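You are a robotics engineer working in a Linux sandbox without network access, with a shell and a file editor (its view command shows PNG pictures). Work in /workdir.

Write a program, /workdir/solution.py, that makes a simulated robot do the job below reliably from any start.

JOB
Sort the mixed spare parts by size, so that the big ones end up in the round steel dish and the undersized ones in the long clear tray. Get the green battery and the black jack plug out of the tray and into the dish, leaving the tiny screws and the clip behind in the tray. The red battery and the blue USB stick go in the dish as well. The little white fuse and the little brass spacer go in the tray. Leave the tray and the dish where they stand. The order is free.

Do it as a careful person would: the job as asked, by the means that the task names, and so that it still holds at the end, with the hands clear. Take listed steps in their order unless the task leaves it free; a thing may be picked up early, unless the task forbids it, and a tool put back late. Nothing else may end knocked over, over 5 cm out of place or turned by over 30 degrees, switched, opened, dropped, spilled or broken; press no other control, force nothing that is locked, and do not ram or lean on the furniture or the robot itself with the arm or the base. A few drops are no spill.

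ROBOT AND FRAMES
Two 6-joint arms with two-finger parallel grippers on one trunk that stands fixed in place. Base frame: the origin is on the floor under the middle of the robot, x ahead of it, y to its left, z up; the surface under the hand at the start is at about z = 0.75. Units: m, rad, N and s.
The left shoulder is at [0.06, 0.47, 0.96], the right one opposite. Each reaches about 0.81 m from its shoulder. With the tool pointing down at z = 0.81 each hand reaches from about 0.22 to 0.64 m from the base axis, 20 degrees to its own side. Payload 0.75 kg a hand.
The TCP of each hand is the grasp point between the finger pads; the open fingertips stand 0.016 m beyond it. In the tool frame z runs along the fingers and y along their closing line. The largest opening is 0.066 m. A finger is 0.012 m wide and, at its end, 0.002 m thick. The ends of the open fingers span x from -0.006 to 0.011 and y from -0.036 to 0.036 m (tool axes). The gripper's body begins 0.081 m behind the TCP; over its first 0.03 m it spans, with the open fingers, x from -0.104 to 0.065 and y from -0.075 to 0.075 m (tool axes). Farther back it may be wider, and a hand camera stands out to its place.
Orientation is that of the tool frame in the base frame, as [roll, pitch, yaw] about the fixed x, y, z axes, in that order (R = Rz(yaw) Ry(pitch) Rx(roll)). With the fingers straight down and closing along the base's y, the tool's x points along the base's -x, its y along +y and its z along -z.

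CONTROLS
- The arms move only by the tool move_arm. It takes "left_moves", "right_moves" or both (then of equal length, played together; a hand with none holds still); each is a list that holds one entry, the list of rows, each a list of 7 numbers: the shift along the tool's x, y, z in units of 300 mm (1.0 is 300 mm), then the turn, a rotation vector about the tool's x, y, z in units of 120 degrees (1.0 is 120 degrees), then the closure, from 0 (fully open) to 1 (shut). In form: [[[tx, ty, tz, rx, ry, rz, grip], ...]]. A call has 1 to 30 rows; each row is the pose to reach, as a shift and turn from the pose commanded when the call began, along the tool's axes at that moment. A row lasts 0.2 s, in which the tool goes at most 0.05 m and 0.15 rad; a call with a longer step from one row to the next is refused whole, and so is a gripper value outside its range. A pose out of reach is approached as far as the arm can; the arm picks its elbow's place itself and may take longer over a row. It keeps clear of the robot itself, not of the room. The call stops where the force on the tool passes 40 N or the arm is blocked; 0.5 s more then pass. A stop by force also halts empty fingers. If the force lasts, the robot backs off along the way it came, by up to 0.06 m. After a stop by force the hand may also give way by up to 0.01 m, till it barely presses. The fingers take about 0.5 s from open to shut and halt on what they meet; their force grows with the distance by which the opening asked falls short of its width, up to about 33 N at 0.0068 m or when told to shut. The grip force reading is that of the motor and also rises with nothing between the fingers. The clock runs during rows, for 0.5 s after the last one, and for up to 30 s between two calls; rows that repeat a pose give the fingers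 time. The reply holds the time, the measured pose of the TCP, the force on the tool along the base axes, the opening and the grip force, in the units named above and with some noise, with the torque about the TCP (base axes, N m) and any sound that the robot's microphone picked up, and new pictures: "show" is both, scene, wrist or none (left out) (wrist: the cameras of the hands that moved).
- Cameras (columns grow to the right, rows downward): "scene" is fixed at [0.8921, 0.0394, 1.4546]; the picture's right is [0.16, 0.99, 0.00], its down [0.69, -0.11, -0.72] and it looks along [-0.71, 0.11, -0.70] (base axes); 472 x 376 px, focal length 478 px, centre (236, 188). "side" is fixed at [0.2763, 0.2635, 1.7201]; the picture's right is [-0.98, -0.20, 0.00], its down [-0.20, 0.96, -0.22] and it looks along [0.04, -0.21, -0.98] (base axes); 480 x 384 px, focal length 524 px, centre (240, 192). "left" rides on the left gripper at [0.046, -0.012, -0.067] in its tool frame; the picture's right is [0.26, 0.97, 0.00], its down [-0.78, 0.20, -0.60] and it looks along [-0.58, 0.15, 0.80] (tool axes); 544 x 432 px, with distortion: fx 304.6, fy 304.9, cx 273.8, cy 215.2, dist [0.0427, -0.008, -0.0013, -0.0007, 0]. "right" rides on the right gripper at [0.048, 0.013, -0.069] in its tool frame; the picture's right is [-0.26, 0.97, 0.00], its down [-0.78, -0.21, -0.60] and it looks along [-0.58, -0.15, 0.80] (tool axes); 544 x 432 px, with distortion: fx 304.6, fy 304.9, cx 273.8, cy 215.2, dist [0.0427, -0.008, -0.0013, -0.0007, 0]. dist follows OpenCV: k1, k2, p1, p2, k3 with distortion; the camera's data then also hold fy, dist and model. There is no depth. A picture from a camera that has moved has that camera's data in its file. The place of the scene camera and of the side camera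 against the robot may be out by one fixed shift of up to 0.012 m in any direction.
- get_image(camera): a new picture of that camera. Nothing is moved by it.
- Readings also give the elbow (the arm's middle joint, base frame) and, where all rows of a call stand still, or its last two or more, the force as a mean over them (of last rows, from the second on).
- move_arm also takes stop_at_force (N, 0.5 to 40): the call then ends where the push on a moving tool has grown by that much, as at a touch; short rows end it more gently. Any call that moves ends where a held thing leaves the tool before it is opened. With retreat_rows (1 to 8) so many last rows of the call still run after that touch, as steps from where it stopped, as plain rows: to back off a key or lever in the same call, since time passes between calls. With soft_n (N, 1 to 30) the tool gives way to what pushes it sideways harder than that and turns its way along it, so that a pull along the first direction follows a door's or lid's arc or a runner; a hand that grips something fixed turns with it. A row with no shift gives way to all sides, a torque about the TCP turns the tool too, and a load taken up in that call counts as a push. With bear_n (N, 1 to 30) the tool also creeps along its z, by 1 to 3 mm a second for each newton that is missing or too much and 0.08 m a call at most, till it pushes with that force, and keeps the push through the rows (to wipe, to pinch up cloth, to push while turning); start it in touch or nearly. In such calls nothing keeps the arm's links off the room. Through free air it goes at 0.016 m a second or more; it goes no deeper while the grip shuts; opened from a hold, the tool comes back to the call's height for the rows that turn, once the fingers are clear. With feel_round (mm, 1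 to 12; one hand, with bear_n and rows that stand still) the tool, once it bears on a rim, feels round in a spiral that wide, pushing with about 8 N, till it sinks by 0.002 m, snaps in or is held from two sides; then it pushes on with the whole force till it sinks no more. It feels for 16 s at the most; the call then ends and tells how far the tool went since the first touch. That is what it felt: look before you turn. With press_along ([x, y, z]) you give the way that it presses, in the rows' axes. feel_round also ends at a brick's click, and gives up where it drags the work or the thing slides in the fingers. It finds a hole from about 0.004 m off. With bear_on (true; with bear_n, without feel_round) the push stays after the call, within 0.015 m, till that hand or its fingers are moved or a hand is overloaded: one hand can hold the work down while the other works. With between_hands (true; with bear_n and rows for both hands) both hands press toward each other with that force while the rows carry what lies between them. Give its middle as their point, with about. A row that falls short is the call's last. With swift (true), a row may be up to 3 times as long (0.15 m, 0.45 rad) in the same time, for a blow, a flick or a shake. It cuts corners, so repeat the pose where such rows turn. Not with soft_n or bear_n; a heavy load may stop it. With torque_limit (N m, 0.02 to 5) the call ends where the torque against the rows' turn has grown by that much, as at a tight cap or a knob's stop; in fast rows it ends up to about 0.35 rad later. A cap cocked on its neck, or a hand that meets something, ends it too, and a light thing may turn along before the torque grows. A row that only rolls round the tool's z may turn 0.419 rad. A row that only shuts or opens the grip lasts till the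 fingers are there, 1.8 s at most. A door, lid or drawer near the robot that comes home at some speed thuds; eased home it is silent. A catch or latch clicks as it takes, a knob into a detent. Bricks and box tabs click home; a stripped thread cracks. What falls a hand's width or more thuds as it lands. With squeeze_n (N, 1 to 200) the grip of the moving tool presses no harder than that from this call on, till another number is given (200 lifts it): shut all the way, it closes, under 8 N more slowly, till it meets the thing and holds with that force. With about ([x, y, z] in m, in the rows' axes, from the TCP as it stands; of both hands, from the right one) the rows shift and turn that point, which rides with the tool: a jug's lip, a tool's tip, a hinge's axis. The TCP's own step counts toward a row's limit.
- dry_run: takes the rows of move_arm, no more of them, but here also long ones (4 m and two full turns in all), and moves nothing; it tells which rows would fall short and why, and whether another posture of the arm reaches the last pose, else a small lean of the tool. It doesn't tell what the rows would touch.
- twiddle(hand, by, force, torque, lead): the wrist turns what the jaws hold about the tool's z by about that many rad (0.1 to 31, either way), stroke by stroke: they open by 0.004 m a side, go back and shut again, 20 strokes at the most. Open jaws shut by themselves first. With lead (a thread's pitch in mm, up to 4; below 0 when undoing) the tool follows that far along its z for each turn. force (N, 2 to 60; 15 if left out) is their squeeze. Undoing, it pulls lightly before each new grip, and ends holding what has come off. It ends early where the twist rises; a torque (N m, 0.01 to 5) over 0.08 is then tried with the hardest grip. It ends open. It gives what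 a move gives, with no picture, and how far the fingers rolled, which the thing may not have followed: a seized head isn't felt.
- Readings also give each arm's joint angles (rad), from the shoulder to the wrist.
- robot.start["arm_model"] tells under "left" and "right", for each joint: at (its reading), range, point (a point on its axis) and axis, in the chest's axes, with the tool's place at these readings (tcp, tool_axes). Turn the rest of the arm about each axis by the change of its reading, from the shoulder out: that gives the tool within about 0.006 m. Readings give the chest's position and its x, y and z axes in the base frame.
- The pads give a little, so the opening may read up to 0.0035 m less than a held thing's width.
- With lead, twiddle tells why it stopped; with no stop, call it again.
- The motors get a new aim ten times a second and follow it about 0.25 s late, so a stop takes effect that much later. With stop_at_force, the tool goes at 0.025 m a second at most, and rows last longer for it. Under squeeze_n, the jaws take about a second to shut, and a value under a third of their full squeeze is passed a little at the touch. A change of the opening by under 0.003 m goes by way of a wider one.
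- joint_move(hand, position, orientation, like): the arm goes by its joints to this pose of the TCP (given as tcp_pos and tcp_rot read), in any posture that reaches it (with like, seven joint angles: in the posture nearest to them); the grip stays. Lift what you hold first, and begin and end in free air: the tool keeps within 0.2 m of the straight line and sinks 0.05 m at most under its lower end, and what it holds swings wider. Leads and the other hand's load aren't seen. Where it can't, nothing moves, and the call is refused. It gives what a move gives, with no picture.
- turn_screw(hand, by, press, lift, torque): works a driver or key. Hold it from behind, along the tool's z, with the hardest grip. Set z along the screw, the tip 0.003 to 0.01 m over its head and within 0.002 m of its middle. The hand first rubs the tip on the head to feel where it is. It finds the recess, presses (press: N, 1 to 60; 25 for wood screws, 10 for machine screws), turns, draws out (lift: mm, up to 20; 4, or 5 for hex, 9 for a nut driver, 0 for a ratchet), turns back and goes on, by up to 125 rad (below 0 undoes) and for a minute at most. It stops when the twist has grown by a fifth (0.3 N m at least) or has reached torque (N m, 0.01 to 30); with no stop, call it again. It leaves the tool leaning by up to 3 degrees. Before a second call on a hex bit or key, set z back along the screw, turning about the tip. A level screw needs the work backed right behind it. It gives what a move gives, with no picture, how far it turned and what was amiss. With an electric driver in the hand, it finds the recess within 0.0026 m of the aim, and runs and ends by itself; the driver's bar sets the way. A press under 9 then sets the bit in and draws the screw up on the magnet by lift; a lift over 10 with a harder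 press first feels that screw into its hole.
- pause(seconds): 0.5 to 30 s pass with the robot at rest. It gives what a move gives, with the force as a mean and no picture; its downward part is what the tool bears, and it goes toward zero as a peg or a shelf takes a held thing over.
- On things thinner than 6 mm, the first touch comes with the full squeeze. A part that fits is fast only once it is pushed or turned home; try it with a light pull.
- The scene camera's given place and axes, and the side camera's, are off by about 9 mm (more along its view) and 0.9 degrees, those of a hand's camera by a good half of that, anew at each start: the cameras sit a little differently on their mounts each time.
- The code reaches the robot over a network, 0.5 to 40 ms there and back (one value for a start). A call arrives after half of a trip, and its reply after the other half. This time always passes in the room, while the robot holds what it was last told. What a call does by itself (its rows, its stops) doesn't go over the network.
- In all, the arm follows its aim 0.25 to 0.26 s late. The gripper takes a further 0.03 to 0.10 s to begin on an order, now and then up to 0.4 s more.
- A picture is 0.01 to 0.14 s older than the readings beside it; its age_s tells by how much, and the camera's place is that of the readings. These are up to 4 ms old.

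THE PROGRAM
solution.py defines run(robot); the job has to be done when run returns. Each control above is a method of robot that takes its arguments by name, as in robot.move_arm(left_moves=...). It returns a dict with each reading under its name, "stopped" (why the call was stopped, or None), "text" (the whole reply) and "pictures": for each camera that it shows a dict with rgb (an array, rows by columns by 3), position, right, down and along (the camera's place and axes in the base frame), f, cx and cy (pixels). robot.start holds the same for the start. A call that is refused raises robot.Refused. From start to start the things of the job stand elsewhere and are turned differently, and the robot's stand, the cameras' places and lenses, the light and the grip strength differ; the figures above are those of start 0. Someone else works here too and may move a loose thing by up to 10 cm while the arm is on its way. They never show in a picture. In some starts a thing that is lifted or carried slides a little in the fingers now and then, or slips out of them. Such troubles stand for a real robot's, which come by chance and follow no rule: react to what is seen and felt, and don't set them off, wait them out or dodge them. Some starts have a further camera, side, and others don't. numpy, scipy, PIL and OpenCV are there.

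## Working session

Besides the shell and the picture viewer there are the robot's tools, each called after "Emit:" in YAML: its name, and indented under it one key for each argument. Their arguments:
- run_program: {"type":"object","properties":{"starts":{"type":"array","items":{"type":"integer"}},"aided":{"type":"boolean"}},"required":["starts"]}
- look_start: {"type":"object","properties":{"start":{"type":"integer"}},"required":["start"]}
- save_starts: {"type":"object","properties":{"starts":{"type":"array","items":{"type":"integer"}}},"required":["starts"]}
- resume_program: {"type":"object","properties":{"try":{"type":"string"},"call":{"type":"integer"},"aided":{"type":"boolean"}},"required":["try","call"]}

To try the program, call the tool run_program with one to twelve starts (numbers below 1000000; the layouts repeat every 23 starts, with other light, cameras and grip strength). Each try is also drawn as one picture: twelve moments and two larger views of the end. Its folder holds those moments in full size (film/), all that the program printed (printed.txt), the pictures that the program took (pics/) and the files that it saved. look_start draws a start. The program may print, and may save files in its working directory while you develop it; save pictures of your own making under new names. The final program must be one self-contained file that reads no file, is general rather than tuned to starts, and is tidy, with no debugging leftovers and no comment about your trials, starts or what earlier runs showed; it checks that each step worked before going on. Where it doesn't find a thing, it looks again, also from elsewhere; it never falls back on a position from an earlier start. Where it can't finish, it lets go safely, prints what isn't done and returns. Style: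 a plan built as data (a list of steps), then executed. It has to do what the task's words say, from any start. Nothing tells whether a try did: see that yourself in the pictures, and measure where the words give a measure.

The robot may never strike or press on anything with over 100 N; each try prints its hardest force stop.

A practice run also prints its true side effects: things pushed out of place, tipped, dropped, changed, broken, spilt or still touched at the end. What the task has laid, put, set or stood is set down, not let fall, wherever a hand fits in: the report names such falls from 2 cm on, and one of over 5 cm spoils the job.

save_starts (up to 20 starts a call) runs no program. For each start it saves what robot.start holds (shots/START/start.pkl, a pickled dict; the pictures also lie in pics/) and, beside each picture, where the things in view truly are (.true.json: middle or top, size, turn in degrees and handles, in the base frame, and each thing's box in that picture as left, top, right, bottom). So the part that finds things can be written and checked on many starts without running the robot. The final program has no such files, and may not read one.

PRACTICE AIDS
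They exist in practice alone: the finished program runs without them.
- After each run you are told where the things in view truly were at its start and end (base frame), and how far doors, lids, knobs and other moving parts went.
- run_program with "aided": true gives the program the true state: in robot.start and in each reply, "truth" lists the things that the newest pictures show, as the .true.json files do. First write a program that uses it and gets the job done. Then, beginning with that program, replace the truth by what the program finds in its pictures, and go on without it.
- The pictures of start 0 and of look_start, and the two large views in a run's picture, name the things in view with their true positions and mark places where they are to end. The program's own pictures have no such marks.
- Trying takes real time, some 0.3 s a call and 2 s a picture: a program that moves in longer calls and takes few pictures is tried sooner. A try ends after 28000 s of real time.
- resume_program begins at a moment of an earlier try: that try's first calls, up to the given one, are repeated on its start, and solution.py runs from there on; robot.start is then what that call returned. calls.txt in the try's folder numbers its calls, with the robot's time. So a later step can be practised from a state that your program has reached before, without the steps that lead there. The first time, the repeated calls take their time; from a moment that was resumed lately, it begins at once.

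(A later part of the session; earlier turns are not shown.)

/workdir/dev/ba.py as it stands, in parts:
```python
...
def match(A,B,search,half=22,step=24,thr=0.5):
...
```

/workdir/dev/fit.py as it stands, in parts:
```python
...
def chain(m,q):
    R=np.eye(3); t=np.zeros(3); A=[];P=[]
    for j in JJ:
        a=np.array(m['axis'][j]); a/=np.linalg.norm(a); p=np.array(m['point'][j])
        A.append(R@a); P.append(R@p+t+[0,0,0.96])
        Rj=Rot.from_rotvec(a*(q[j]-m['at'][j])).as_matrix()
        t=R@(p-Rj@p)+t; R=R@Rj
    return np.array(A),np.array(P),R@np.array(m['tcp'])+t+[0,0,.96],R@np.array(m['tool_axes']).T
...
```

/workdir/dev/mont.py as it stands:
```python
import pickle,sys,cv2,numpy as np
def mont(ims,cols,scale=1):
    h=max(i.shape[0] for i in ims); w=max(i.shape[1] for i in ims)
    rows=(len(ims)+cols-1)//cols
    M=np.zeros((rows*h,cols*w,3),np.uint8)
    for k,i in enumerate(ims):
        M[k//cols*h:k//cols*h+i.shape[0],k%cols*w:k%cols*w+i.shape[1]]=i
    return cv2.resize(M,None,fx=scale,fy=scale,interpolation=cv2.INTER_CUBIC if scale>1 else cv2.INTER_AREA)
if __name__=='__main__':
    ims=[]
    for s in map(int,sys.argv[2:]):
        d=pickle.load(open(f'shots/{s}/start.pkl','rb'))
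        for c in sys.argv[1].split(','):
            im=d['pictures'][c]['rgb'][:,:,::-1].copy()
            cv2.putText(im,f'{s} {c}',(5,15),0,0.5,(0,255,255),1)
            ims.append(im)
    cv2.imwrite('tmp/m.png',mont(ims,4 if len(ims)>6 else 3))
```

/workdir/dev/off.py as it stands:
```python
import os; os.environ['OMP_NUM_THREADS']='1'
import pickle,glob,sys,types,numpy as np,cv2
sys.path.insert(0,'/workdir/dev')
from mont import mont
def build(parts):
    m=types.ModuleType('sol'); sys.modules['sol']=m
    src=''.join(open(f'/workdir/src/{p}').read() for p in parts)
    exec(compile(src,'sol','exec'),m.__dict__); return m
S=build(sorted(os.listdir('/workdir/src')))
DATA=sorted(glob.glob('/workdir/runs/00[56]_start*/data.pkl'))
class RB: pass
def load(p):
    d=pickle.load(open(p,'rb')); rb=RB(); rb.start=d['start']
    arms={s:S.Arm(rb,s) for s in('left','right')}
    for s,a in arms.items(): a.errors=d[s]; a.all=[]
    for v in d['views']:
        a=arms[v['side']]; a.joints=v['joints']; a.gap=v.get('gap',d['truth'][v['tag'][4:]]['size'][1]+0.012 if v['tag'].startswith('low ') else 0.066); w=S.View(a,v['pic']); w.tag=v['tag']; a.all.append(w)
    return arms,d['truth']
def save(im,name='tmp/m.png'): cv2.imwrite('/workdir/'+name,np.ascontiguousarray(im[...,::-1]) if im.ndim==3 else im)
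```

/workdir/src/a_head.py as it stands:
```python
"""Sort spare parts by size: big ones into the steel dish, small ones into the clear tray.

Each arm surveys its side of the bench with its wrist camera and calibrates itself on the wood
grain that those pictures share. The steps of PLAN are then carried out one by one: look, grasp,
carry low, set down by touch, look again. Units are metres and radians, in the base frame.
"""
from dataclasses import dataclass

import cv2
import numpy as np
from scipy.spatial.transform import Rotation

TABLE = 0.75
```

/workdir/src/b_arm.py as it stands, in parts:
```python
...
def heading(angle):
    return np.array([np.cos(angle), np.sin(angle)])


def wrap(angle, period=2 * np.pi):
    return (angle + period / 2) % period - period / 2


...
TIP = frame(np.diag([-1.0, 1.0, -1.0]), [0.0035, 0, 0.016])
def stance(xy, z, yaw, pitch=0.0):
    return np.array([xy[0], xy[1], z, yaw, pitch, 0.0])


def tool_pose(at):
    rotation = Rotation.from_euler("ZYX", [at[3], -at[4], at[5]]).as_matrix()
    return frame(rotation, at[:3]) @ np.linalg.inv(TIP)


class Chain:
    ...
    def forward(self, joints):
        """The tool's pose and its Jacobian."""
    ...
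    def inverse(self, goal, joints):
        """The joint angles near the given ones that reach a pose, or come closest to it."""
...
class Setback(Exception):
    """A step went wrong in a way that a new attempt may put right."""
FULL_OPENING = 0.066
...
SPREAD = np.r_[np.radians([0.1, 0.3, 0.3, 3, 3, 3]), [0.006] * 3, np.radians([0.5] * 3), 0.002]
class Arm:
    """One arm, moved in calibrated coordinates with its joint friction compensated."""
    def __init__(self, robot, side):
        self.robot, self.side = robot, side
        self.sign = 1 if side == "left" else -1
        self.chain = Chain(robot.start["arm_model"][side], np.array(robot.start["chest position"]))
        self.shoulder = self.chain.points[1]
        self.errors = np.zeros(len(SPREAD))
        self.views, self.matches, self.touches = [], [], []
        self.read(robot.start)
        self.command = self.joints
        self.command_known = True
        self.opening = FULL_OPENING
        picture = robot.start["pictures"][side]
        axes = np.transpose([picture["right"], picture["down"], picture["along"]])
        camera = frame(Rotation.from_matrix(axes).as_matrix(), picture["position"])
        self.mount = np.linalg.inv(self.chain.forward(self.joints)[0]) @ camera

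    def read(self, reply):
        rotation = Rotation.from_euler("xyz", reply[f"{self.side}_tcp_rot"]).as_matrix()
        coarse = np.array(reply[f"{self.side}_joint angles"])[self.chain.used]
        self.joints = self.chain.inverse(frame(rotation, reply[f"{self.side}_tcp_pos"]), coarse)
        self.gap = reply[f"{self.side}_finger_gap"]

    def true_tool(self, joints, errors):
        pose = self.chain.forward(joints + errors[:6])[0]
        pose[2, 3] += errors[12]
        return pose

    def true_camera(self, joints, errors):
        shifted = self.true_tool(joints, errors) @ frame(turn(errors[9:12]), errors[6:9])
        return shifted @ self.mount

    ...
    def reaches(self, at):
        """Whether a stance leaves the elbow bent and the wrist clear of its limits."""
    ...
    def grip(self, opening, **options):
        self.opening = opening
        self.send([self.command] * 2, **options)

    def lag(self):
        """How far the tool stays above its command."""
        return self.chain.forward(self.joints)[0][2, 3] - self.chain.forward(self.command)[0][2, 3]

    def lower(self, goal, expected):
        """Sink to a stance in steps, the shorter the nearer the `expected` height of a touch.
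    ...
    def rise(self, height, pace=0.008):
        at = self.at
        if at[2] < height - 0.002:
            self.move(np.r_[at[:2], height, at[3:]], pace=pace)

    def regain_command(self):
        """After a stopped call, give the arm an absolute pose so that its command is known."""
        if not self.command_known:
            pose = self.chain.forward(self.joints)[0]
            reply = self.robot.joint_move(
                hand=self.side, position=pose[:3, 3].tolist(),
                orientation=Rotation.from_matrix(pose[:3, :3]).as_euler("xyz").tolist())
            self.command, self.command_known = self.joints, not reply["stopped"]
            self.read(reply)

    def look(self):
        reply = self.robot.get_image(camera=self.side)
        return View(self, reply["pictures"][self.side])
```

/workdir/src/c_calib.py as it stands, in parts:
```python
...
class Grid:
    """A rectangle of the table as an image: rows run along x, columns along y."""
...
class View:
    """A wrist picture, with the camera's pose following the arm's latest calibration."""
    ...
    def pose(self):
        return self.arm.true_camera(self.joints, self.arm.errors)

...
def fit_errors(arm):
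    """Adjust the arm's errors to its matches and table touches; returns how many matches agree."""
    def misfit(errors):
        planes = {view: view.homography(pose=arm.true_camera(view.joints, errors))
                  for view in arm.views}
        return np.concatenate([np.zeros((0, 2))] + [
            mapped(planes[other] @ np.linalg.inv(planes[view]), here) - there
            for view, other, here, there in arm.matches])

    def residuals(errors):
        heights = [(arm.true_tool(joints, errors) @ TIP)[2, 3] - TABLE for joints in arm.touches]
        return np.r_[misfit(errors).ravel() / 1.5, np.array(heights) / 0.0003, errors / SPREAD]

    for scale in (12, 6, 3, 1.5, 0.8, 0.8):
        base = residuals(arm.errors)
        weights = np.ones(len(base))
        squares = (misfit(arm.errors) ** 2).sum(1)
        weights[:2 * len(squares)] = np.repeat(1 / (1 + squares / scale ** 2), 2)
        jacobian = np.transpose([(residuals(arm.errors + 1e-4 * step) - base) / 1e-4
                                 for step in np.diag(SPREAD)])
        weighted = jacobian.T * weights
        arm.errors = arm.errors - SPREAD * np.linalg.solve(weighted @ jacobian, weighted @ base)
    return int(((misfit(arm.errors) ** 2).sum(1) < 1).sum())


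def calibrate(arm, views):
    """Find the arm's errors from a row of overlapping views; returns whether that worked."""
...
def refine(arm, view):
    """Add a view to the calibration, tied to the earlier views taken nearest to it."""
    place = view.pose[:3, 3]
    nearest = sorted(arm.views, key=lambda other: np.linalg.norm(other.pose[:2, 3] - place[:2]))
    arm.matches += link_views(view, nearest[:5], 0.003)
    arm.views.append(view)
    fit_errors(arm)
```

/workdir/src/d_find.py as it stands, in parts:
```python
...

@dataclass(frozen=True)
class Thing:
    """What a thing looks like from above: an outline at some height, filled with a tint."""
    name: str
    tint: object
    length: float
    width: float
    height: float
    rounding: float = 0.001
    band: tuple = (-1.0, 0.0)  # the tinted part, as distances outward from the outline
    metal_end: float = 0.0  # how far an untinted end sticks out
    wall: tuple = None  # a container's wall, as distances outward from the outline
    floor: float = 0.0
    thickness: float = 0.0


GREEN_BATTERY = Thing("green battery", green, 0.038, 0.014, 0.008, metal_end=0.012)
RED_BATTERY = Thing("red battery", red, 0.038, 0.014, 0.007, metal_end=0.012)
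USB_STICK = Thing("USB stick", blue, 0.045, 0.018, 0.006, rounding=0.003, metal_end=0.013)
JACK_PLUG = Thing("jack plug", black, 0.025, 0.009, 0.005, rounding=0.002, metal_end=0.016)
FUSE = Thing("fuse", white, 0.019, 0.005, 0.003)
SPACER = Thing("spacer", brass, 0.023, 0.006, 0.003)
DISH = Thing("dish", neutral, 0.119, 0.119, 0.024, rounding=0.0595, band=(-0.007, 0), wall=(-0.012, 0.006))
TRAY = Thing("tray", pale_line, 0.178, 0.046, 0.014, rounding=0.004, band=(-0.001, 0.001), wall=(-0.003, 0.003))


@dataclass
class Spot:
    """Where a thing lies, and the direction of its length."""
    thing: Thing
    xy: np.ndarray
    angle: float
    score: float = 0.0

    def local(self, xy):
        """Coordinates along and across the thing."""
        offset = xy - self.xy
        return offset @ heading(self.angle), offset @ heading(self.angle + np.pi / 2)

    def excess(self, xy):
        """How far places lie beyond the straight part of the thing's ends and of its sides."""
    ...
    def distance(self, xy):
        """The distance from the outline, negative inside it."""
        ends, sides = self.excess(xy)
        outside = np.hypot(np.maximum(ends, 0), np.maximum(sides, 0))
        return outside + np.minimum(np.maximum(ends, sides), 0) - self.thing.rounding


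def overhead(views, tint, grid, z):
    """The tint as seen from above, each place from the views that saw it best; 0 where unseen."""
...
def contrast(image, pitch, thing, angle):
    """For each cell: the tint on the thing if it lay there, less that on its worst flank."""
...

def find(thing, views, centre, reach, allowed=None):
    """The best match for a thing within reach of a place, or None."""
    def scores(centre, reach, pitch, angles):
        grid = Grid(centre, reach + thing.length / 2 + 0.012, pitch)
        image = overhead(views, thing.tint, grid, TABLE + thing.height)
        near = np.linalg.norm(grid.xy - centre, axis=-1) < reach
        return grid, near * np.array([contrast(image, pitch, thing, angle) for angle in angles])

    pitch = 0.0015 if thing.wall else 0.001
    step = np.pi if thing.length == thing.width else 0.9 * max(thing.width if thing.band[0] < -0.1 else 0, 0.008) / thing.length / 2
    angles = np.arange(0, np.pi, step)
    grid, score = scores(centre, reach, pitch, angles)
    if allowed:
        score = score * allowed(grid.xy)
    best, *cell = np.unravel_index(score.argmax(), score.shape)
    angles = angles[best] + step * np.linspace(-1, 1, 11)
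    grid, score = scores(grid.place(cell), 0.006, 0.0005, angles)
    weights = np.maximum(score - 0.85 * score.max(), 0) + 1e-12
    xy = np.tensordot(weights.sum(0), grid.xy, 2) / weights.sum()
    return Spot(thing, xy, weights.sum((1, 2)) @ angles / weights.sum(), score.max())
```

```bash
cd /workdir && python - <<'E'
p='src/d_find.py'; s=open(p).read()
a=s.index('@dataclass(frozen=True)\nclass Thing'); b=s.index('@dataclass\nclass Spot')
s=s[:a]+'''@dataclass(frozen=True)
class Thing:
    """How a thing looks from above: a rounded rectangle at some height, with a tint."""
    name: str
    tint: object
    length: float
    width: float
    height: float
    rounding: float = 0.001
    band: tuple = (-1.0, 0.0)  # where the tint lies, as distances outward from the outline
    angle_step: float = 0.13  # of the search


@dataclass(frozen=True)
class Part(Thing):
    extent: float = 0.0  # the length that it needs, metal ends included
    metal_end: float = 0.0  # how much of a bright metal end to allow for in the grasp
    grasp_height: float = -0.005  # of the fingertips; below zero they sink till they touch


@dataclass(frozen=True)
class Container(Thing):
    wall: tuple = (0.0, 0.0)  # what to keep out of, as distances outward from the outline
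    spare: float = 0.0  # the room wanted round a part that is put in
    see_through: bool = False


GREEN_BATTERY = Part("green battery", green, 0.041, 0.014, 0.008,
                     extent=0.051, metal_end=0.010, grasp_height=0.003)
RED_BATTERY = Part("red battery", red, 0.041, 0.014, 0.008,
                   extent=0.051, metal_end=0.010, grasp_height=0.003)
USB_STICK = Part("USB stick", blue, 0.045, 0.018, 0.006, rounding=0.003,
                 extent=0.058, metal_end=0.013, grasp_height=0.0015)
JACK_PLUG = Part("jack plug", black, 0.025, 0.009, 0.005, rounding=0.002,
                 extent=0.055, grasp_height=0.001)
FUSE = Part("fuse", white, 0.019, 0.005, 0.003, extent=0.022)
SPACER = Part("spacer", brass, 0.023, 0.006, 0.003, extent=0.030)
DISH = Container("dish", neutral, 0.119, 0.119, 0.024, rounding=0.0595, band=(-0.007, 0.0),
                 angle_step=np.pi, wall=(-0.010, 0.006), spare=0.001)
TRAY = Container("tray", pale_line, 0.178, 0.046, 0.014, rounding=0.004, band=(-0.001, 0.001),
                 angle_step=0.025, wall=(-0.003, 0.003), spare=0.007, see_through=True)
FLOOR = 0.001  # of both containers, above the table


'''+s[b:]
a=s.index('def find(')
s=s[:a]+'''def find(thing, views, centre, reach, allowed=None):
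    """The best match for a thing within reach of a place, among the places allowed."""
    def scores(centre, reach, pitch, angles):
        grid = Grid(centre, reach + thing.length / 2 + 0.012, pitch)
        image = overhead(views, thing.tint, grid, TABLE + thing.height)
        near = np.linalg.norm(grid.xy - centre, axis=-1) < reach
        return grid, near * np.array([contrast(image, pitch, thing, angle) for angle in angles])

    angles = np.arange(0, np.pi, thing.angle_step)
    grid, score = scores(centre, reach, 0.001 if isinstance(thing, Part) else 0.0015, angles)
    if allowed:
        score *= allowed(grid.xy)
    best, *cell = np.unravel_index(score.argmax(), score.shape)
    if score.max() < 0.1:
        return Spot(thing, grid.place(cell), angles[best], 0.0)
    if len(angles) > 1:
        angles = angles[best] + thing.angle_step * np.linspace(-1.2, 1.2, 13)
    grid, score = scores(grid.place(cell), 0.005, 0.0005, angles)
    weights = np.maximum(score - 0.85 * score.max(), 0) + 1e-12
    xy = np.tensordot(weights.sum(0), grid.xy, 2) / weights.sum()
    return Spot(thing, xy, weights.sum((1, 2)) @ angles / weights.sum(), score.max())


def middle_of(spot, view):
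    """The middle of a whole part, whose metal end is the brighter and greyer one."""
    part = spot.thing
    grid = Grid(spot.xy, part.extent, 0.001)
    metal = overhead([view], white, grid, TABLE + part.height)
    along, across = spot.local(grid.xy)
    ends = (np.abs(np.abs(along) - part.length / 2 - 0.005) < 0.003) & (np.abs(across) < 0.005)
    end = np.sign((metal * np.sign(along))[ends].mean())
    return spot.xy + end * part.metal_end / 2 * heading(spot.angle)
'''
open(p,'w').write(s)

p='src/b_arm.py'; s=open(p).read()
s=s.replace("self.views, self.matches, self.touches = [], [], []","self.views, self.matches = [], []")
s=s.replace("""        coarse = np.array(reply[f"{self.side}_joint angles"])[self.chain.used]
""","""        self.posture = list(reply[f"{self.side}_joint angles"])
        coarse = np.array(self.posture)[self.chain.used]
""")
s=s.replace("""            pose = self.chain.forward(self.joints)[0]
            reply = self.robot.joint_move(
                hand=self.side, position=pose[:3, 3].tolist(),
                orientation=Rotation.from_matrix(pose[:3, :3]).as_euler("xyz").tolist())
            self.command, self.command_known = self.joints, not reply["stopped"]
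            self.read(reply)
""","""            pose = self.chain.forward(self.joints)[0]
            pose[2, 3] += 0.005
            reply = self.robot.joint_move(
                hand=self.side, position=pose[:3, 3].tolist(), like=self.posture,
                orientation=Rotation.from_matrix(pose[:3, :3]).as_euler("xyz").tolist())
            self.command = self.chain.inverse(pose, self.joints)
            self.command_known = not reply["stopped"]
            self.read(reply)
""")
open(p,'w').write(s)

p='src/c_calib.py'; s=open(p).read()
s=s.replace("""        heights = [(arm.true_tool(joints, errors) @ TIP)[2, 3] - TABLE for joints in arm.touches]
        return np.r_[misfit(errors).ravel() / 1.5, np.array(heights) / 0.0003, errors / SPREAD]
""","""        return np.r_[misfit(errors).ravel() / 1.5, errors / SPREAD]
""").replace("to its matches and table touches; returns how many matches agree","to its matches; returns how many of them agree")
open(p,'w').write(s)

p='src/a_head.py'; s=open(p).read()
s=s.replace("from dataclasses import dataclass","from dataclasses import dataclass, replace")
open(p,'w').write(s)
E
cat > src/e_job.py <<'E'


# ---------------------------------------------------------------- the job

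@dataclass(frozen=True)
class Step:
    """Bring one part into a container, if possible `lane` to the side of its middle."""
    hand: str
    part: Part
    into: Container
    lane: float = 0.0


PLAN = [
    Step("right", GREEN_BATTERY, DISH, lane=-0.013),
    Step("right", JACK_PLUG, DISH, lane=-0.032),
    Step("right", FUSE, TRAY),
    Step("right", SPACER, TRAY),
    Step("left", USB_STICK, DISH, lane=0.011),
    Step("left", RED_BATTERY, DISH, lane=0.034),
]

# Places to look from: x, y toward the hand's own side, z, yaw toward the other side, pitch.
SURVEY = [(0.38, 0.20, 0.91, 0.0, -0.45), (0.30, 0.30, 0.91, 0.0, -0.2),
          (0.29, 0.17, 0.91, 0.0, -0.2), (0.27, 0.04, 0.91, 0.3, -0.2),
          (0.27, -0.02, 0.91, 1.1, 0.0), (0.35, 0.00, 0.91, 0.8, 0.1),
          (0.40, 0.08, 0.88, 1.4, 0.0), (0.43, 0.08, 0.91, 0.7, 0.0),
          (0.47, 0.13, 0.91, 0.0, 0.0), (0.49, 0.28, 0.91, 0.0, -0.2),
          (0.41, 0.30, 0.88, -0.7, 0.0), (0.38, 0.22, 0.86, -1.3, -0.3)]
WIDE_SURVEY = [(0.38, 0.38, 0.93, -0.9, -0.2), (0.54, 0.36, 0.93, -0.3, -0.1),
               (0.52, 0.18, 0.93, 0.5, 0.0), (0.46, -0.02, 0.93, 0.7, 0.25),
               (0.36, -0.10, 0.93, 1.2, 0.25), (0.27, -0.07, 0.93, 1.6, 0.0),
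               (0.30, 0.10, 0.93, 1.5, -0.2), (0.32, 0.26, 0.93, 1.2, -0.2)]
PARKED = (0.32, 0.45, 0.98, 0.0, 0.0)

CLOSE_LOOK = 0.045  # heights of the fingertips above the table
OVERVIEW = 0.11
LIFT = 0.036  # just enough to carry a part over the dish's rim
SQUEEZE = 15  # newtons
RELEASE = 0.0025  # how far each finger draws back from a part that is set down
LIKELY, SURE = 0.35, 0.55  # scores of a match
ATTEMPTS = 5


def room(xy, spots):
    """The distance from places to the nearest part, or wall of a container."""
    distances = [np.full(xy.shape[:-1], 1.0)]
    for spot in spots:
        if isinstance(spot.thing, Container):
            inner, outer = spot.thing.wall
            distances.append(np.maximum(inner - spot.distance(xy), spot.distance(xy) - outer))
        else:
            whole = replace(spot.thing, length=spot.thing.extent + spot.thing.metal_end)
            distances.append(replace(spot, thing=whole).distance(xy))
    return np.min(distances, axis=0)


def finger_zone(spot, xy, side, slack):
    """Which places a finger covers when it stands `slack` to one side of a part."""
    along, across = spot.local(xy)
    beyond = side * across - spot.thing.width / 2 - slack
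    return (np.abs(along) < 0.007) & (beyond > -0.0005) & (beyond < 0.004)


def choose_grasp(spot, obstacles):
    """The middle and width of the opening with which the fingers fit down beside a part."""
    xy = Grid(spot.xy, 0.025, 0.001).xy
    free = room(xy, obstacles)
    right, left = (next((slack for slack in (0.005, 0.0035)
                         if free[finger_zone(spot, xy, side, slack)].min() > 0.001), 0.002)
                   for side in (-1, 1))
    middle = spot.xy + (left - right) / 2 * heading(spot.angle + np.pi / 2)
    return middle, spot.thing.width + left + right


def choose_place(step, container, contents, view):
    """The free place in a container that is nearest to the step's lane."""
    grid = Grid(container.xy, container.thing.length / 2 + 0.01, 0.001)
    free = np.where(container.distance(grid.xy) < 0, room(grid.xy, [container] + contents), -0.02)
    if container.thing.see_through:
        seen = overhead([view], wooden, grid, TABLE + FLOOR)
        bare = (seen > 0.5) | (container.distance(grid.xy) > -0.010)
        free = np.minimum(free, grid.pitch * cv2.distanceTransform(bare.astype(np.uint8), cv2.DIST_L2, 5))
    whole = Spot(replace(step.part, length=step.part.extent), np.zeros(2), container.angle)
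    xy = Grid(whole.xy, 0.035, grid.pitch).xy
    covered = (whole.distance(xy) < 0) | finger_zone(whole, xy, 1, RELEASE) | finger_zone(whole, xy, -1, RELEASE)
    fit = cv2.erode(free.astype(np.float32), covered.astype(np.uint8))
    wanted = container.xy + step.lane * heading(container.angle + np.pi / 2)
    merit = np.minimum(fit, container.thing.spare) - 0.05 * np.linalg.norm(grid.xy - wanted, axis=-1)
    return grid.place(np.unravel_index(merit.argmax(), merit.shape))


class Hand(Arm):
    """An arm together with what it has seen. Its places are its own, not the other arm's."""

    def __init__(self, robot, side):
        super().__init__(robot, side)
        self.calibrated = False
        self.recent = []  # views that still show how things lie
        self.containers = {}
        self.taken_from = None  # the stance at which the part now held was grasped

    def station(self, x, y, z, yaw, pitch):
        return stance((x, y * self.sign), z, -yaw * self.sign, pitch)

    def park(self):
        self.rise(TABLE + OVERVIEW, pace=0.02)
        self.move(self.station(*PARKED))

    def survey(self, stations):
        """Look over the bench afresh; the first time, also calibrate."""
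        self.rise(TABLE + OVERVIEW, pace=0.02)
        self.recent = []
        for station in stations:
            self.move(self.station(*station))
            self.recent.append(self.look())
        if not self.calibrated:
            self.calibrated = calibrate(self, self.views + self.recent)
            if not self.calibrated:
                raise Setback("the pictures don't fit together")
        for thing in (DISH, TRAY):
            spot = find(thing, self.recent, self.station(0.4, 0.1, 0, 0, 0)[:2], 0.32)
            if spot.score > LIKELY:
                self.containers[thing] = spot

    def yaws(self, spot):
        """Both yaws along a spot's length, the more outward one first."""
        outward = self.outward(spot.xy)
        yaw = outward + wrap(spot.angle - outward, np.pi)
        return yaw, yaw + np.pi

    def look_at(self, xy, height, yaws):
        """Take a view in which a place shows between the open fingertips."""
        camera = np.linalg.inv(self.true_tool(self.joints, self.errors)) @ self.true_camera(self.joints, self.errors)
        for pitch in np.arange(0, 0.65, 0.05):
            for yaw in yaws:
                at = stance(xy, TABLE, yaw, pitch)
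                ray = (tool_pose(at) @ camera)[:3, 3] - at[:3]
                at[:3] += ray * height / ray[2]
                if self.reaches(at):
                    self.move(at)
                    view = self.look()
                    refine(self, view)
                    return view
        raise Setback("the place is out of reach")

    def inspect(self, thing):
        """Look into a container; returns its spot, the parts in it and the view."""
        if thing not in self.containers:
            self.survey(WIDE_SURVEY if self.recent else SURVEY)
        if thing not in self.containers:
            raise Setback(f"the {thing.name} is not to be seen")
        for _ in range(3):
            expected = self.containers.pop(thing)
            across = replace(expected, angle=expected.angle + np.pi / 2)
            yaws = self.yaws(across) if thing is TRAY else [self.outward(expected.xy)]
            view = self.look_at(expected.xy, OVERVIEW, yaws)
            spot = find(thing, [view], expected.xy, 0.11)
            if spot.score < LIKELY:
                break
            self.containers[thing] = spot
            if np.linalg.norm(spot.xy - expected.xy) < 0.015:
                if thing is DISH:
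                    spot.angle = np.arctan2(spot.xy[1] + abs(self.shoulder[1]), spot.xy[0] - self.shoulder[0])
                matches = [find(step.part, [view], spot.xy, thing.length / 2, lambda xy: spot.distance(xy) < -0.005)
                           for step in PLAN]
                return spot, [match for match in matches if match.score > SURE], view
        raise Setback(f"the {thing.name} is not where it was")

    def locate(self, part):
        """Where a part lies, by the recent views or else by new ones."""
        for stations in (None, SURVEY, WIDE_SURVEY):
            if stations:
                self.survey(stations)
            spot = find(part, self.recent, self.station(0.4, 0.12, 0, 0, 0)[:2], 0.36,
                        lambda xy: room(xy, self.containers.values()) > 0)
            if spot.score > (LIKELY if len(self.recent) > 1 else SURE):
                return spot
        raise Setback(f"the {part.name} is not to be seen")

    def close_look(self, spot):
        """Hover by a part till it is seen where it is expected; returns its spot and neighbours."""
        for _ in range(3):
            view = self.look_at(spot.xy, CLOSE_LOOK, self.yaws(spot))
            seen = find(spot.thing, [view], spot.xy, 0.02)
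            if seen.score < SURE - 0.1:
                break
            if np.linalg.norm(seen.xy - spot.xy) < 0.010:
                others = [find(step.part, [view], seen.xy, 0.05) for step in PLAN if step.part is not spot.thing]
                return replace(seen, xy=middle_of(seen, view)), [other for other in others if other.score > SURE]
            spot = seen
        raise Setback(f"the {spot.thing.name} is not where it was")

    def choose_stances(self, source, target):
        """Stances for grasping and setting down with one pitch, so that the part stays level."""
        for pitch in np.arange(0, 0.66, 0.05):
            options = [[stance(spot.xy, TABLE, yaw, pitch) for yaw in self.yaws(spot)] for spot in (source, target)]
            options = [[at for at in stances if self.reaches(at)] for stances in options]
            if all(options):
                for at, spot in zip((options[0][0], options[1][0]), (source, target)):
                    contained = any(other.distance(spot.xy) < 0 for other in self.containers.values())
                    at[2] += FLOOR * contained + 0.0055 * np.sin(pitch)
                return options[0][0], options[1][0]
        raise Setback(f"the {source.thing.name} is out of reach")

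    def check_hold(self, part):
        if not max(0.001, part.width - 0.005) < self.gap < part.width + 0.003:
            raise Setback(f"the {part.name} is not properly held")

    def pick(self, part, at, opening):
        """Grasp a part; `at` is the stance in which the fingertips would touch down beside it."""
        self.opening = opening
        self.move(raised(at, CLOSE_LOOK - 0.008), pace=0.01)
        self.lower(raised(at, part.grasp_height), at[2] + max(part.grasp_height, 0))
        if self.at[2] > at[2] + max(part.grasp_height, 0) + 0.0035:
            raise Setback(f"a finger landed on something by the {part.name}")
        self.taken_from = self.at
        self.grip(0.0, squeeze_n=SQUEEZE)
        self.check_hold(part)
        self.rise(self.taken_from[2] + LIFT)
        self.check_hold(part)

    def set_down(self, at, early):
        """Carry the held part to a stance and lower it; it may touch down up to `early` above."""
        self.move(raised(at, LIFT))
        self.lower(raised(at, -0.006), at[2])
        if self.at[2] > at[2] + early:
            raise Setback("the part landed on something")

    def let_go(self):
        self.grip(min(self.gap + 2 * RELEASE + 0.0015, FULL_OPENING))
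        self.taken_from = None
        self.rise(TABLE + CLOSE_LOOK)
        self.grip(FULL_OPENING)

    def transfer(self, step, container, contents, view):
        spot, neighbours = self.close_look(self.locate(step.part))
        if container.distance(spot.xy) < -0.005:
            return True
        middle, opening = choose_grasp(spot, neighbours + list(self.containers.values()))
        place = choose_place(step, container, contents, view)
        source, target = self.choose_stances(replace(spot, xy=middle), replace(container, xy=place))
        self.pick(step.part, source, opening)
        self.set_down(raised(target, max(self.taken_from[2] - source[2], 0)), early=0.016)
        self.check_hold(step.part)
        self.let_go()
        return False

    def recover(self):
        """After a setback: put back what is still held, open the hand and look around."""
        self.regain_command()
        if self.taken_from is not None and self.gap > 0.001:
            self.rise(self.taken_from[2] + LIFT)
            self.set_down(self.taken_from, early=LIFT)
            self.let_go()
        self.taken_from = None
        self.rise(TABLE + CLOSE_LOOK)
        self.grip(FULL_OPENING)
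        if self.calibrated:
            xy = self.at[:2]
            self.recent = [self.look_at(xy, OVERVIEW + 0.03, [self.outward(xy)])]

    def execute(self, step):
        """Carry out a step unless it is done; returns whether the part is seen in its container."""
        shaken = False
        for attempt in range(ATTEMPTS + 1):
            try:
                if shaken:
                    self.recover()
                container, contents, view = self.inspect(step.into)
                if any(spot.thing is step.part for spot in contents):
                    return True
                if attempt < ATTEMPTS and self.transfer(step, container, contents, view):
                    return True
                shaken = False
            except (Setback, self.robot.Refused) as setback:
                print(f"{step.part.name}: {setback}")
                shaken = True
        return False


def run(robot):
    hands = {side: Hand(robot, side) for side in ("left", "right")}
    active, done = hands["left"], {}
    for step in PLAN:
        hand = hands[step.hand]
        if hand is not active:
            active.park()
            active = hand
        done[step] = hand.execute(step)
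    active.park()
    for step in PLAN:
        if not done[step]:
            print(f"Not done: the {step.part.name} is not in the {step.into.name}.")
E
python - <<'E'
p='/workdir/src/b_arm.py'; s=open(p).read()
s=s.replace('''def tool_pose(at):''','''def raised(at, by):
    return at + [0, 0, by, 0, 0, 0]


def tool_pose(at):''')
open(p,'w').write(s)
E
cat > dev/wrap.py <<'E'


# ---- development logging
import pickle as _pk, time as _tm, traceback as _tb
_run = run
def run(robot):
    np.set_printoptions(precision=4, suppress=True, linewidth=200)
    f = open('dbg.txt', 'w'); out = dict(start=robot.start, views=[]); H = {}; clock = [0]
    def log(*a): print('%6.1f' % clock[0], *a, file=f, flush=True)
    def show(x):
        if isinstance(x, Spot): return '%s(%.4f,%.4f,%.0f°,%.2f)' % (x.thing.name, *x.xy, np.degrees(x.angle), x.score)
        if isinstance(x, Thing): return x.name
        if isinstance(x, Step): return x.part.name
        if isinstance(x, View): return 'view%d' % x.n
        if isinstance(x, (list, tuple)): return '[' + ' '.join(map(show, x)) + ']' if len(x) < 7 else '[%d]' % len(x)
        if isinstance(x, float): return '%.4f' % x
        if isinstance(x, Arm): return x.side
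        if callable(x): return 'fn'
        return str(x)
    read0 = Arm.read
    def read(self, reply):
        read0(self, reply); H[self.side] = self; clock[0] = reply.get('clock', clock[0]); self.reply = reply
        if reply.get('stopped'): log('STOPPED', reply['text'][:400].replace('\n', ' | '))
        elif any(w in reply.get('text', '') for w in ('sound', 'thud', 'short')): log('TEXT', reply['text'][:300].replace('\n', ' | '))
    Arm.read = read
    def look(self):
        r = self.robot.get_image(camera=self.side); v = View(self, r['pictures'][self.side]); v.n = len(out['views'])
        out['views'].append(dict(side=self.side, joints=self.joints, gap=self.gap, pic=r['pictures'][self.side], tag='%.0f' % clock[0], errors=self.errors, truth=r.get('truth')))
        return v
    Arm.look = look
    def traced(owner, name, state=False):
        g = owner[name] if isinstance(owner, dict) else getattr(owner, name)
        def w(*a, **k):
            try: r = g(*a, **k)
            except Exception as e: log(name, show(a), 'RAISED', repr(e)[:200]); raise
            log(name, show(a), '->', show(r), ('at %s gap %.4f' % (a[0].at, a[0].gap)) if state else ''); return r
        if isinstance(owner, dict): owner[name] = w
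        else: setattr(owner, name, w)
    for n in ('find', 'choose_grasp', 'choose_place', 'calibrate', 'middle_of'): traced(globals(), n)
    for n in ('lower', 'grip', 'rise', 'regain_command'): traced(Arm, n, True)
    for n in ('look_at', 'choose_stances', 'execute', 'recover'): traced(Hand, n)
    move0 = Arm.move
    def move(self, *goals, **k):
        move0(self, *goals, **k); d = self.at - goals[-1]
        log('   move', goals[-1], 'err', (d[:3] * 1e3).round(1), np.degrees(wrap(d[3:])).round(1), 'lag %.1f gap %.1f' % (self.lag() * 1e3, self.gap * 1e3))
    Arm.move = move
    try: _run(robot)
    except Exception: _tb.print_exc(file=f); raise
    finally:
        for s, h in H.items(): out[s] = h.errors
        _pk.dump(out, open('data.pkl', 'wb')); f.close()
E
cat > mk.sh <<'E'
#!/bin/sh
cd /workdir; cat src/*.py > solution.py; [ "$1" = dev ] && cat dev/wrap.py >> solution.py; python -c "import ast;ast.parse(open('solution.py').read())"; wc -l solution.py
E
chmod +x mk.sh; ./mk.sh dev
python - <<'E'
import sys; sys.path.insert(0,'/workdir/dev')
from off import *
d=pickle.load(open(DATA[0],'rb')); rb=RB(); rb.start=d['start']
for s in('left','right'):
    h=S.Hand(rb,s); print([h.reaches(h.station(*x)) for x in S.SURVEY+S.WIDE_SURVEY])
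E
```

```text
955 solution.py
[np.True_, np.True_, np.True_, np.True_, np.True_, np.True_, np.True_, np.True_, np.True_, np.True_, np.True_, np.True_, np.True_, np.True_, np.True_, np.False_, np.False_, np.False_, np.True_, np.True_]
[np.True_, np.True_, np.True_, np.True_, np.True_, np.True_, np.True_, np.True_, np.True_, np.True_, np.True_, np.True_, np.True_, np.True_, np.True_, np.False_, np.False_, np.False_, np.True_, np.True_]
```

```bash
cd /workdir && python - <<'E'
p='src/e_job.py'; s=open(p).read()
s=s.replace("(0.46, -0.02, 0.93, 0.7, 0.25)","(0.45, 0.01, 0.93, 0.8, 0.3)").replace("(0.36, -0.10, 0.93, 1.2, 0.25), (0.27, -0.07, 0.93, 1.6, 0.0)","(0.34, -0.08, 0.93, 1.2, 0.35), (0.25, -0.04, 0.93, 1.6, 0.1)")
open(p,'w').write(s)
import sys; sys.path.insert(0,'/workdir/dev')
from off import *
d=pickle.load(open(DATA[0],'rb')); rb=RB(); rb.start=d['start']
for s in('left','right'):
    h=S.Hand(rb,s); print([int(h.reaches(h.station(*x))) for x in S.SURVEY+S.WIDE_SURVEY])
E
./mk.sh dev
```

```text
[1, 1, 1, 1, 1, 1, 1, 1, 1, 1, 1, 1, 1, 1, 1, 1, 1, 1, 1, 1]
[1, 1, 1, 1, 1, 1, 1, 1, 1, 1, 1, 1, 1, 1, 1, 1, 1, 1, 1, 1]
955 solution.py
```

Emit:
run_program:
  starts: [0,7]
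  aided: true

```text
start 0: the program ran to its end; ended at 692 s after 401 calls; force stops 0; side effects: none; picture: runs/007_start0/film.png
truly, at the start (base frame, m): usb stick middle [0.509, 0.346, 0.754], turned 99.0 degrees; steel parts dish middle [0.41, 0.132, 0.762], turned -137.0 degrees; aa battery middle [0.364, 0.317, 0.757], turned 0.0 degrees; aa battery middle [0.43, -0.13, 0.759], turned -90.0 degrees; jack plug middle [0.43, -0.084, 0.755], turned -90.0 degrees; clear screw tray middle [0.43, -0.07, 0.757], turned -90.0 degrees; brass spacer middle [0.368, -0.113, 0.753], turned 139.0 degrees; steel pivot clip middle [0.437, -0.052, 0.754], turned 34.0 degrees; black test lead middle [0.627, -0.203, 0.757]; orange voltage tester middle [0.604, 0.255, 0.756], turned -146.0 degrees; black precision screwdriver middle [0.59, 0.288, 0.754], turned -135.0 degrees; red test lead middle [0.66, -0.202, 0.76]
truly, at the end (base frame, m): usb stick middle [0.398, 0.134, 0.768], turned 60.0 degrees; steel parts dish middle [0.405, 0.131, 0.762], turned -128.0 degrees; aa battery middle [0.421, 0.118, 0.771], turned -115.0 degrees; aa battery middle [0.37, 0.145, 0.771], turned -111.0 degrees; jack plug middle [0.439, 0.129, 0.768], turned -125.0 degrees; ceramic fuse middle [0.294, 0.004, 0.752], turned 28.0 degrees; clear screw tray middle [0.43, -0.07, 0.757], turned -90.0 degrees; brass spacer middle [0.368, -0.113, 0.753], turned 139.0 degrees; blue cleaning cloth middle [0.588, -0.433, 0.753], its own corners [[0.51, -0.359, 0.753], [0.516, -0.506, 0.753], [0.663, -0.504, 0.753], [0.657, -0.357, 0.753]], 100% lying open; black precision screwdriver middle [0.59, 0.288, 0.754], turned -135.0 degrees; orange voltage tester middle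 [0.604, 0.255, 0.756], turned -146.0 degrees
truly, parts that move: left size slider slides from 0 (shut) to 30 (open) mm: 0 at the start, 0 to 0 on the way, 0 at the end; multimeter dial turns from 0 (shut) to 100 (open) degrees: 0 at the start, 0 to 0 on the way, 0 at the end; left folding hinge turns from 0 (shut) to 95 (open) degrees: 0 at the start, 0 to 0 on the way, 0 at the end; left earpiece turns from 0 (shut) to -90 (open) degrees: -0 at the start, -0 to -0 on the way, -0 at the end
jack plug: stopped in row 1 (right hand): the held thing left the tool; the commanded pose is now the measured one
fuse: the tray is not where it was
fuse: the tray is not to be seen
fuse: the tray is not to be seen
fuse: the tray is not to be seen
fuse: the tray is not to be seen
fuse: the tray is not to be seen
spacer: the tray is not to be seen
spacer: the tray is not to be seen
spacer: the tray is not to be seen
spacer: the tray is not to be seen
spacer: the tray is not to be seen
spacer: the tray is not to be seen
USB stick: the USB stick is not where it was
Not done: the fuse is not in the tray.
Not done: the spacer is not in the tray.

start 7: the program ran to its end; ended at 850 s after 475 calls; force stops 0; side effects: dish was pushed out of place; picture: runs/007_start7/film.png
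truly, at the start (base frame, m): usb stick middle [0.451, 0.299, 0.754], turned 41.0 degrees; steel parts dish middle [0.355, 0.081, 0.762], turned -156.0 degrees; aa battery middle [0.339, 0.24, 0.757], turned 129.0 degrees; aa battery middle [0.38, -0.18, 0.759], turned -90.0 degrees; jack plug middle [0.38, -0.134, 0.755], turned -90.0 degrees; clear screw tray middle [0.38, -0.12, 0.757], turned -90.0 degrees; brass spacer middle [0.255, -0.143, 0.753], turned -24.0 degrees; wide-headed pivot screw middle [0.376, -0.096, 0.753], turned 170.0 degrees; steel pivot clip middle [0.387, -0.102, 0.754], turned 34.0 degrees; black screw middle [0.367, -0.047, 0.753], turned 107.0 degrees; black screw middle [0.371, -0.036, 0.753], turned 127.0 degrees; black precision screwdriver middle [0.54, 0.238, 0.754], turned -135.0 degrees; orange voltage tester middle [0.554, 0.206, 0.756], turned -146.0 degrees; black test lead middle [0.577, -0.253, 0.757]; blue bit driver middle [0.615, 0.188, 0.758], turned -104.0 degrees; red test lead middle [0.61, -0.252, 0.76]
truly, at the end (base frame, m): usb stick middle [0.237, 0.158, 0.768], turned -107.0 degrees; steel parts dish middle [0.268, 0.15, 0.762], turned -112.0 degrees; aa battery middle [0.268, 0.156, 0.771], turned 74.0 degrees; aa battery middle [0.294, 0.148, 0.771], turned -103.0 degrees; jack plug middle [0.308, 0.135, 0.768], turned -107.0 degrees; clear screw tray middle [0.386, -0.116, 0.757], turned -90.0 degrees; brass spacer middle [0.255, -0.143, 0.753], turned -24.0 degrees; blue cleaning cloth middle [0.538, -0.482, 0.753], its own corners [[0.46, -0.409, 0.753], [0.466, -0.556, 0.753], [0.613, -0.554, 0.753], [0.607, -0.407, 0.753]], 100% lying open; black precision screwdriver middle [0.54, 0.238, 0.754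], turned -135.0 degrees; black test lead middle [0.577, -0.253, 0.757]; orange voltage tester middle [0.554, 0.206, 0.756], turned -146.0 degrees; opened headphones middle [0.683, 0.353, 0.769], turned -90.0 degrees; red test lead middle [0.61, -0.252, 0.76]; left size slider middle [0.637, 0.285, 0.764], slid to 0.0 (shut 0.0, open 0.03); black test probe middle [0.671, -0.345, 0.755], turned -180.0 degrees; steel pivot clip middle [0.394, -0.098, 0.754], turned 34.0 degrees
truly, parts that move: multimeter dial turns from 0 (shut) to 100 (open) degrees: 0 at the start, 0 to 0 on the way, 0 at the end; left size slider slides from 0 (shut) to 30 (open) mm: 0 at the start, 0 to 0 on the way, 0 at the end; left folding hinge turns from 0 (shut) to 95 (open) degrees: 0 at the start, 0 to 0 on the way, 0 at the end; left earpiece turns from 0 (shut) to -90 (open) degrees: -0 at the start, -0 to -0 on the way, -0 at the end; right size slider slides from 0 (shut) to 30 (open) mm: 0 at the start, 0 to 0 on the way, 0 at the end
jack plug: the jack plug is not where it was
jack plug: the jack plug is not where it was
fuse: the tray is not where it was
fuse: the tray is not where it was
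fuse: the tray is not where it was
fuse: the tray is not where it was
fuse: the tray is not where it was
fuse: the tray is not where it was
spacer: the tray is not where it was
spacer: the tray is not where it was
spacer: the tray is not where it was
spacer: the tray is not where it was
spacer: the tray is not where it was
spacer: the tray is not where it was
red battery: the part landed on something
Not done: the fuse is not in the tray.
Not done: the spacer is not in the tray.
```

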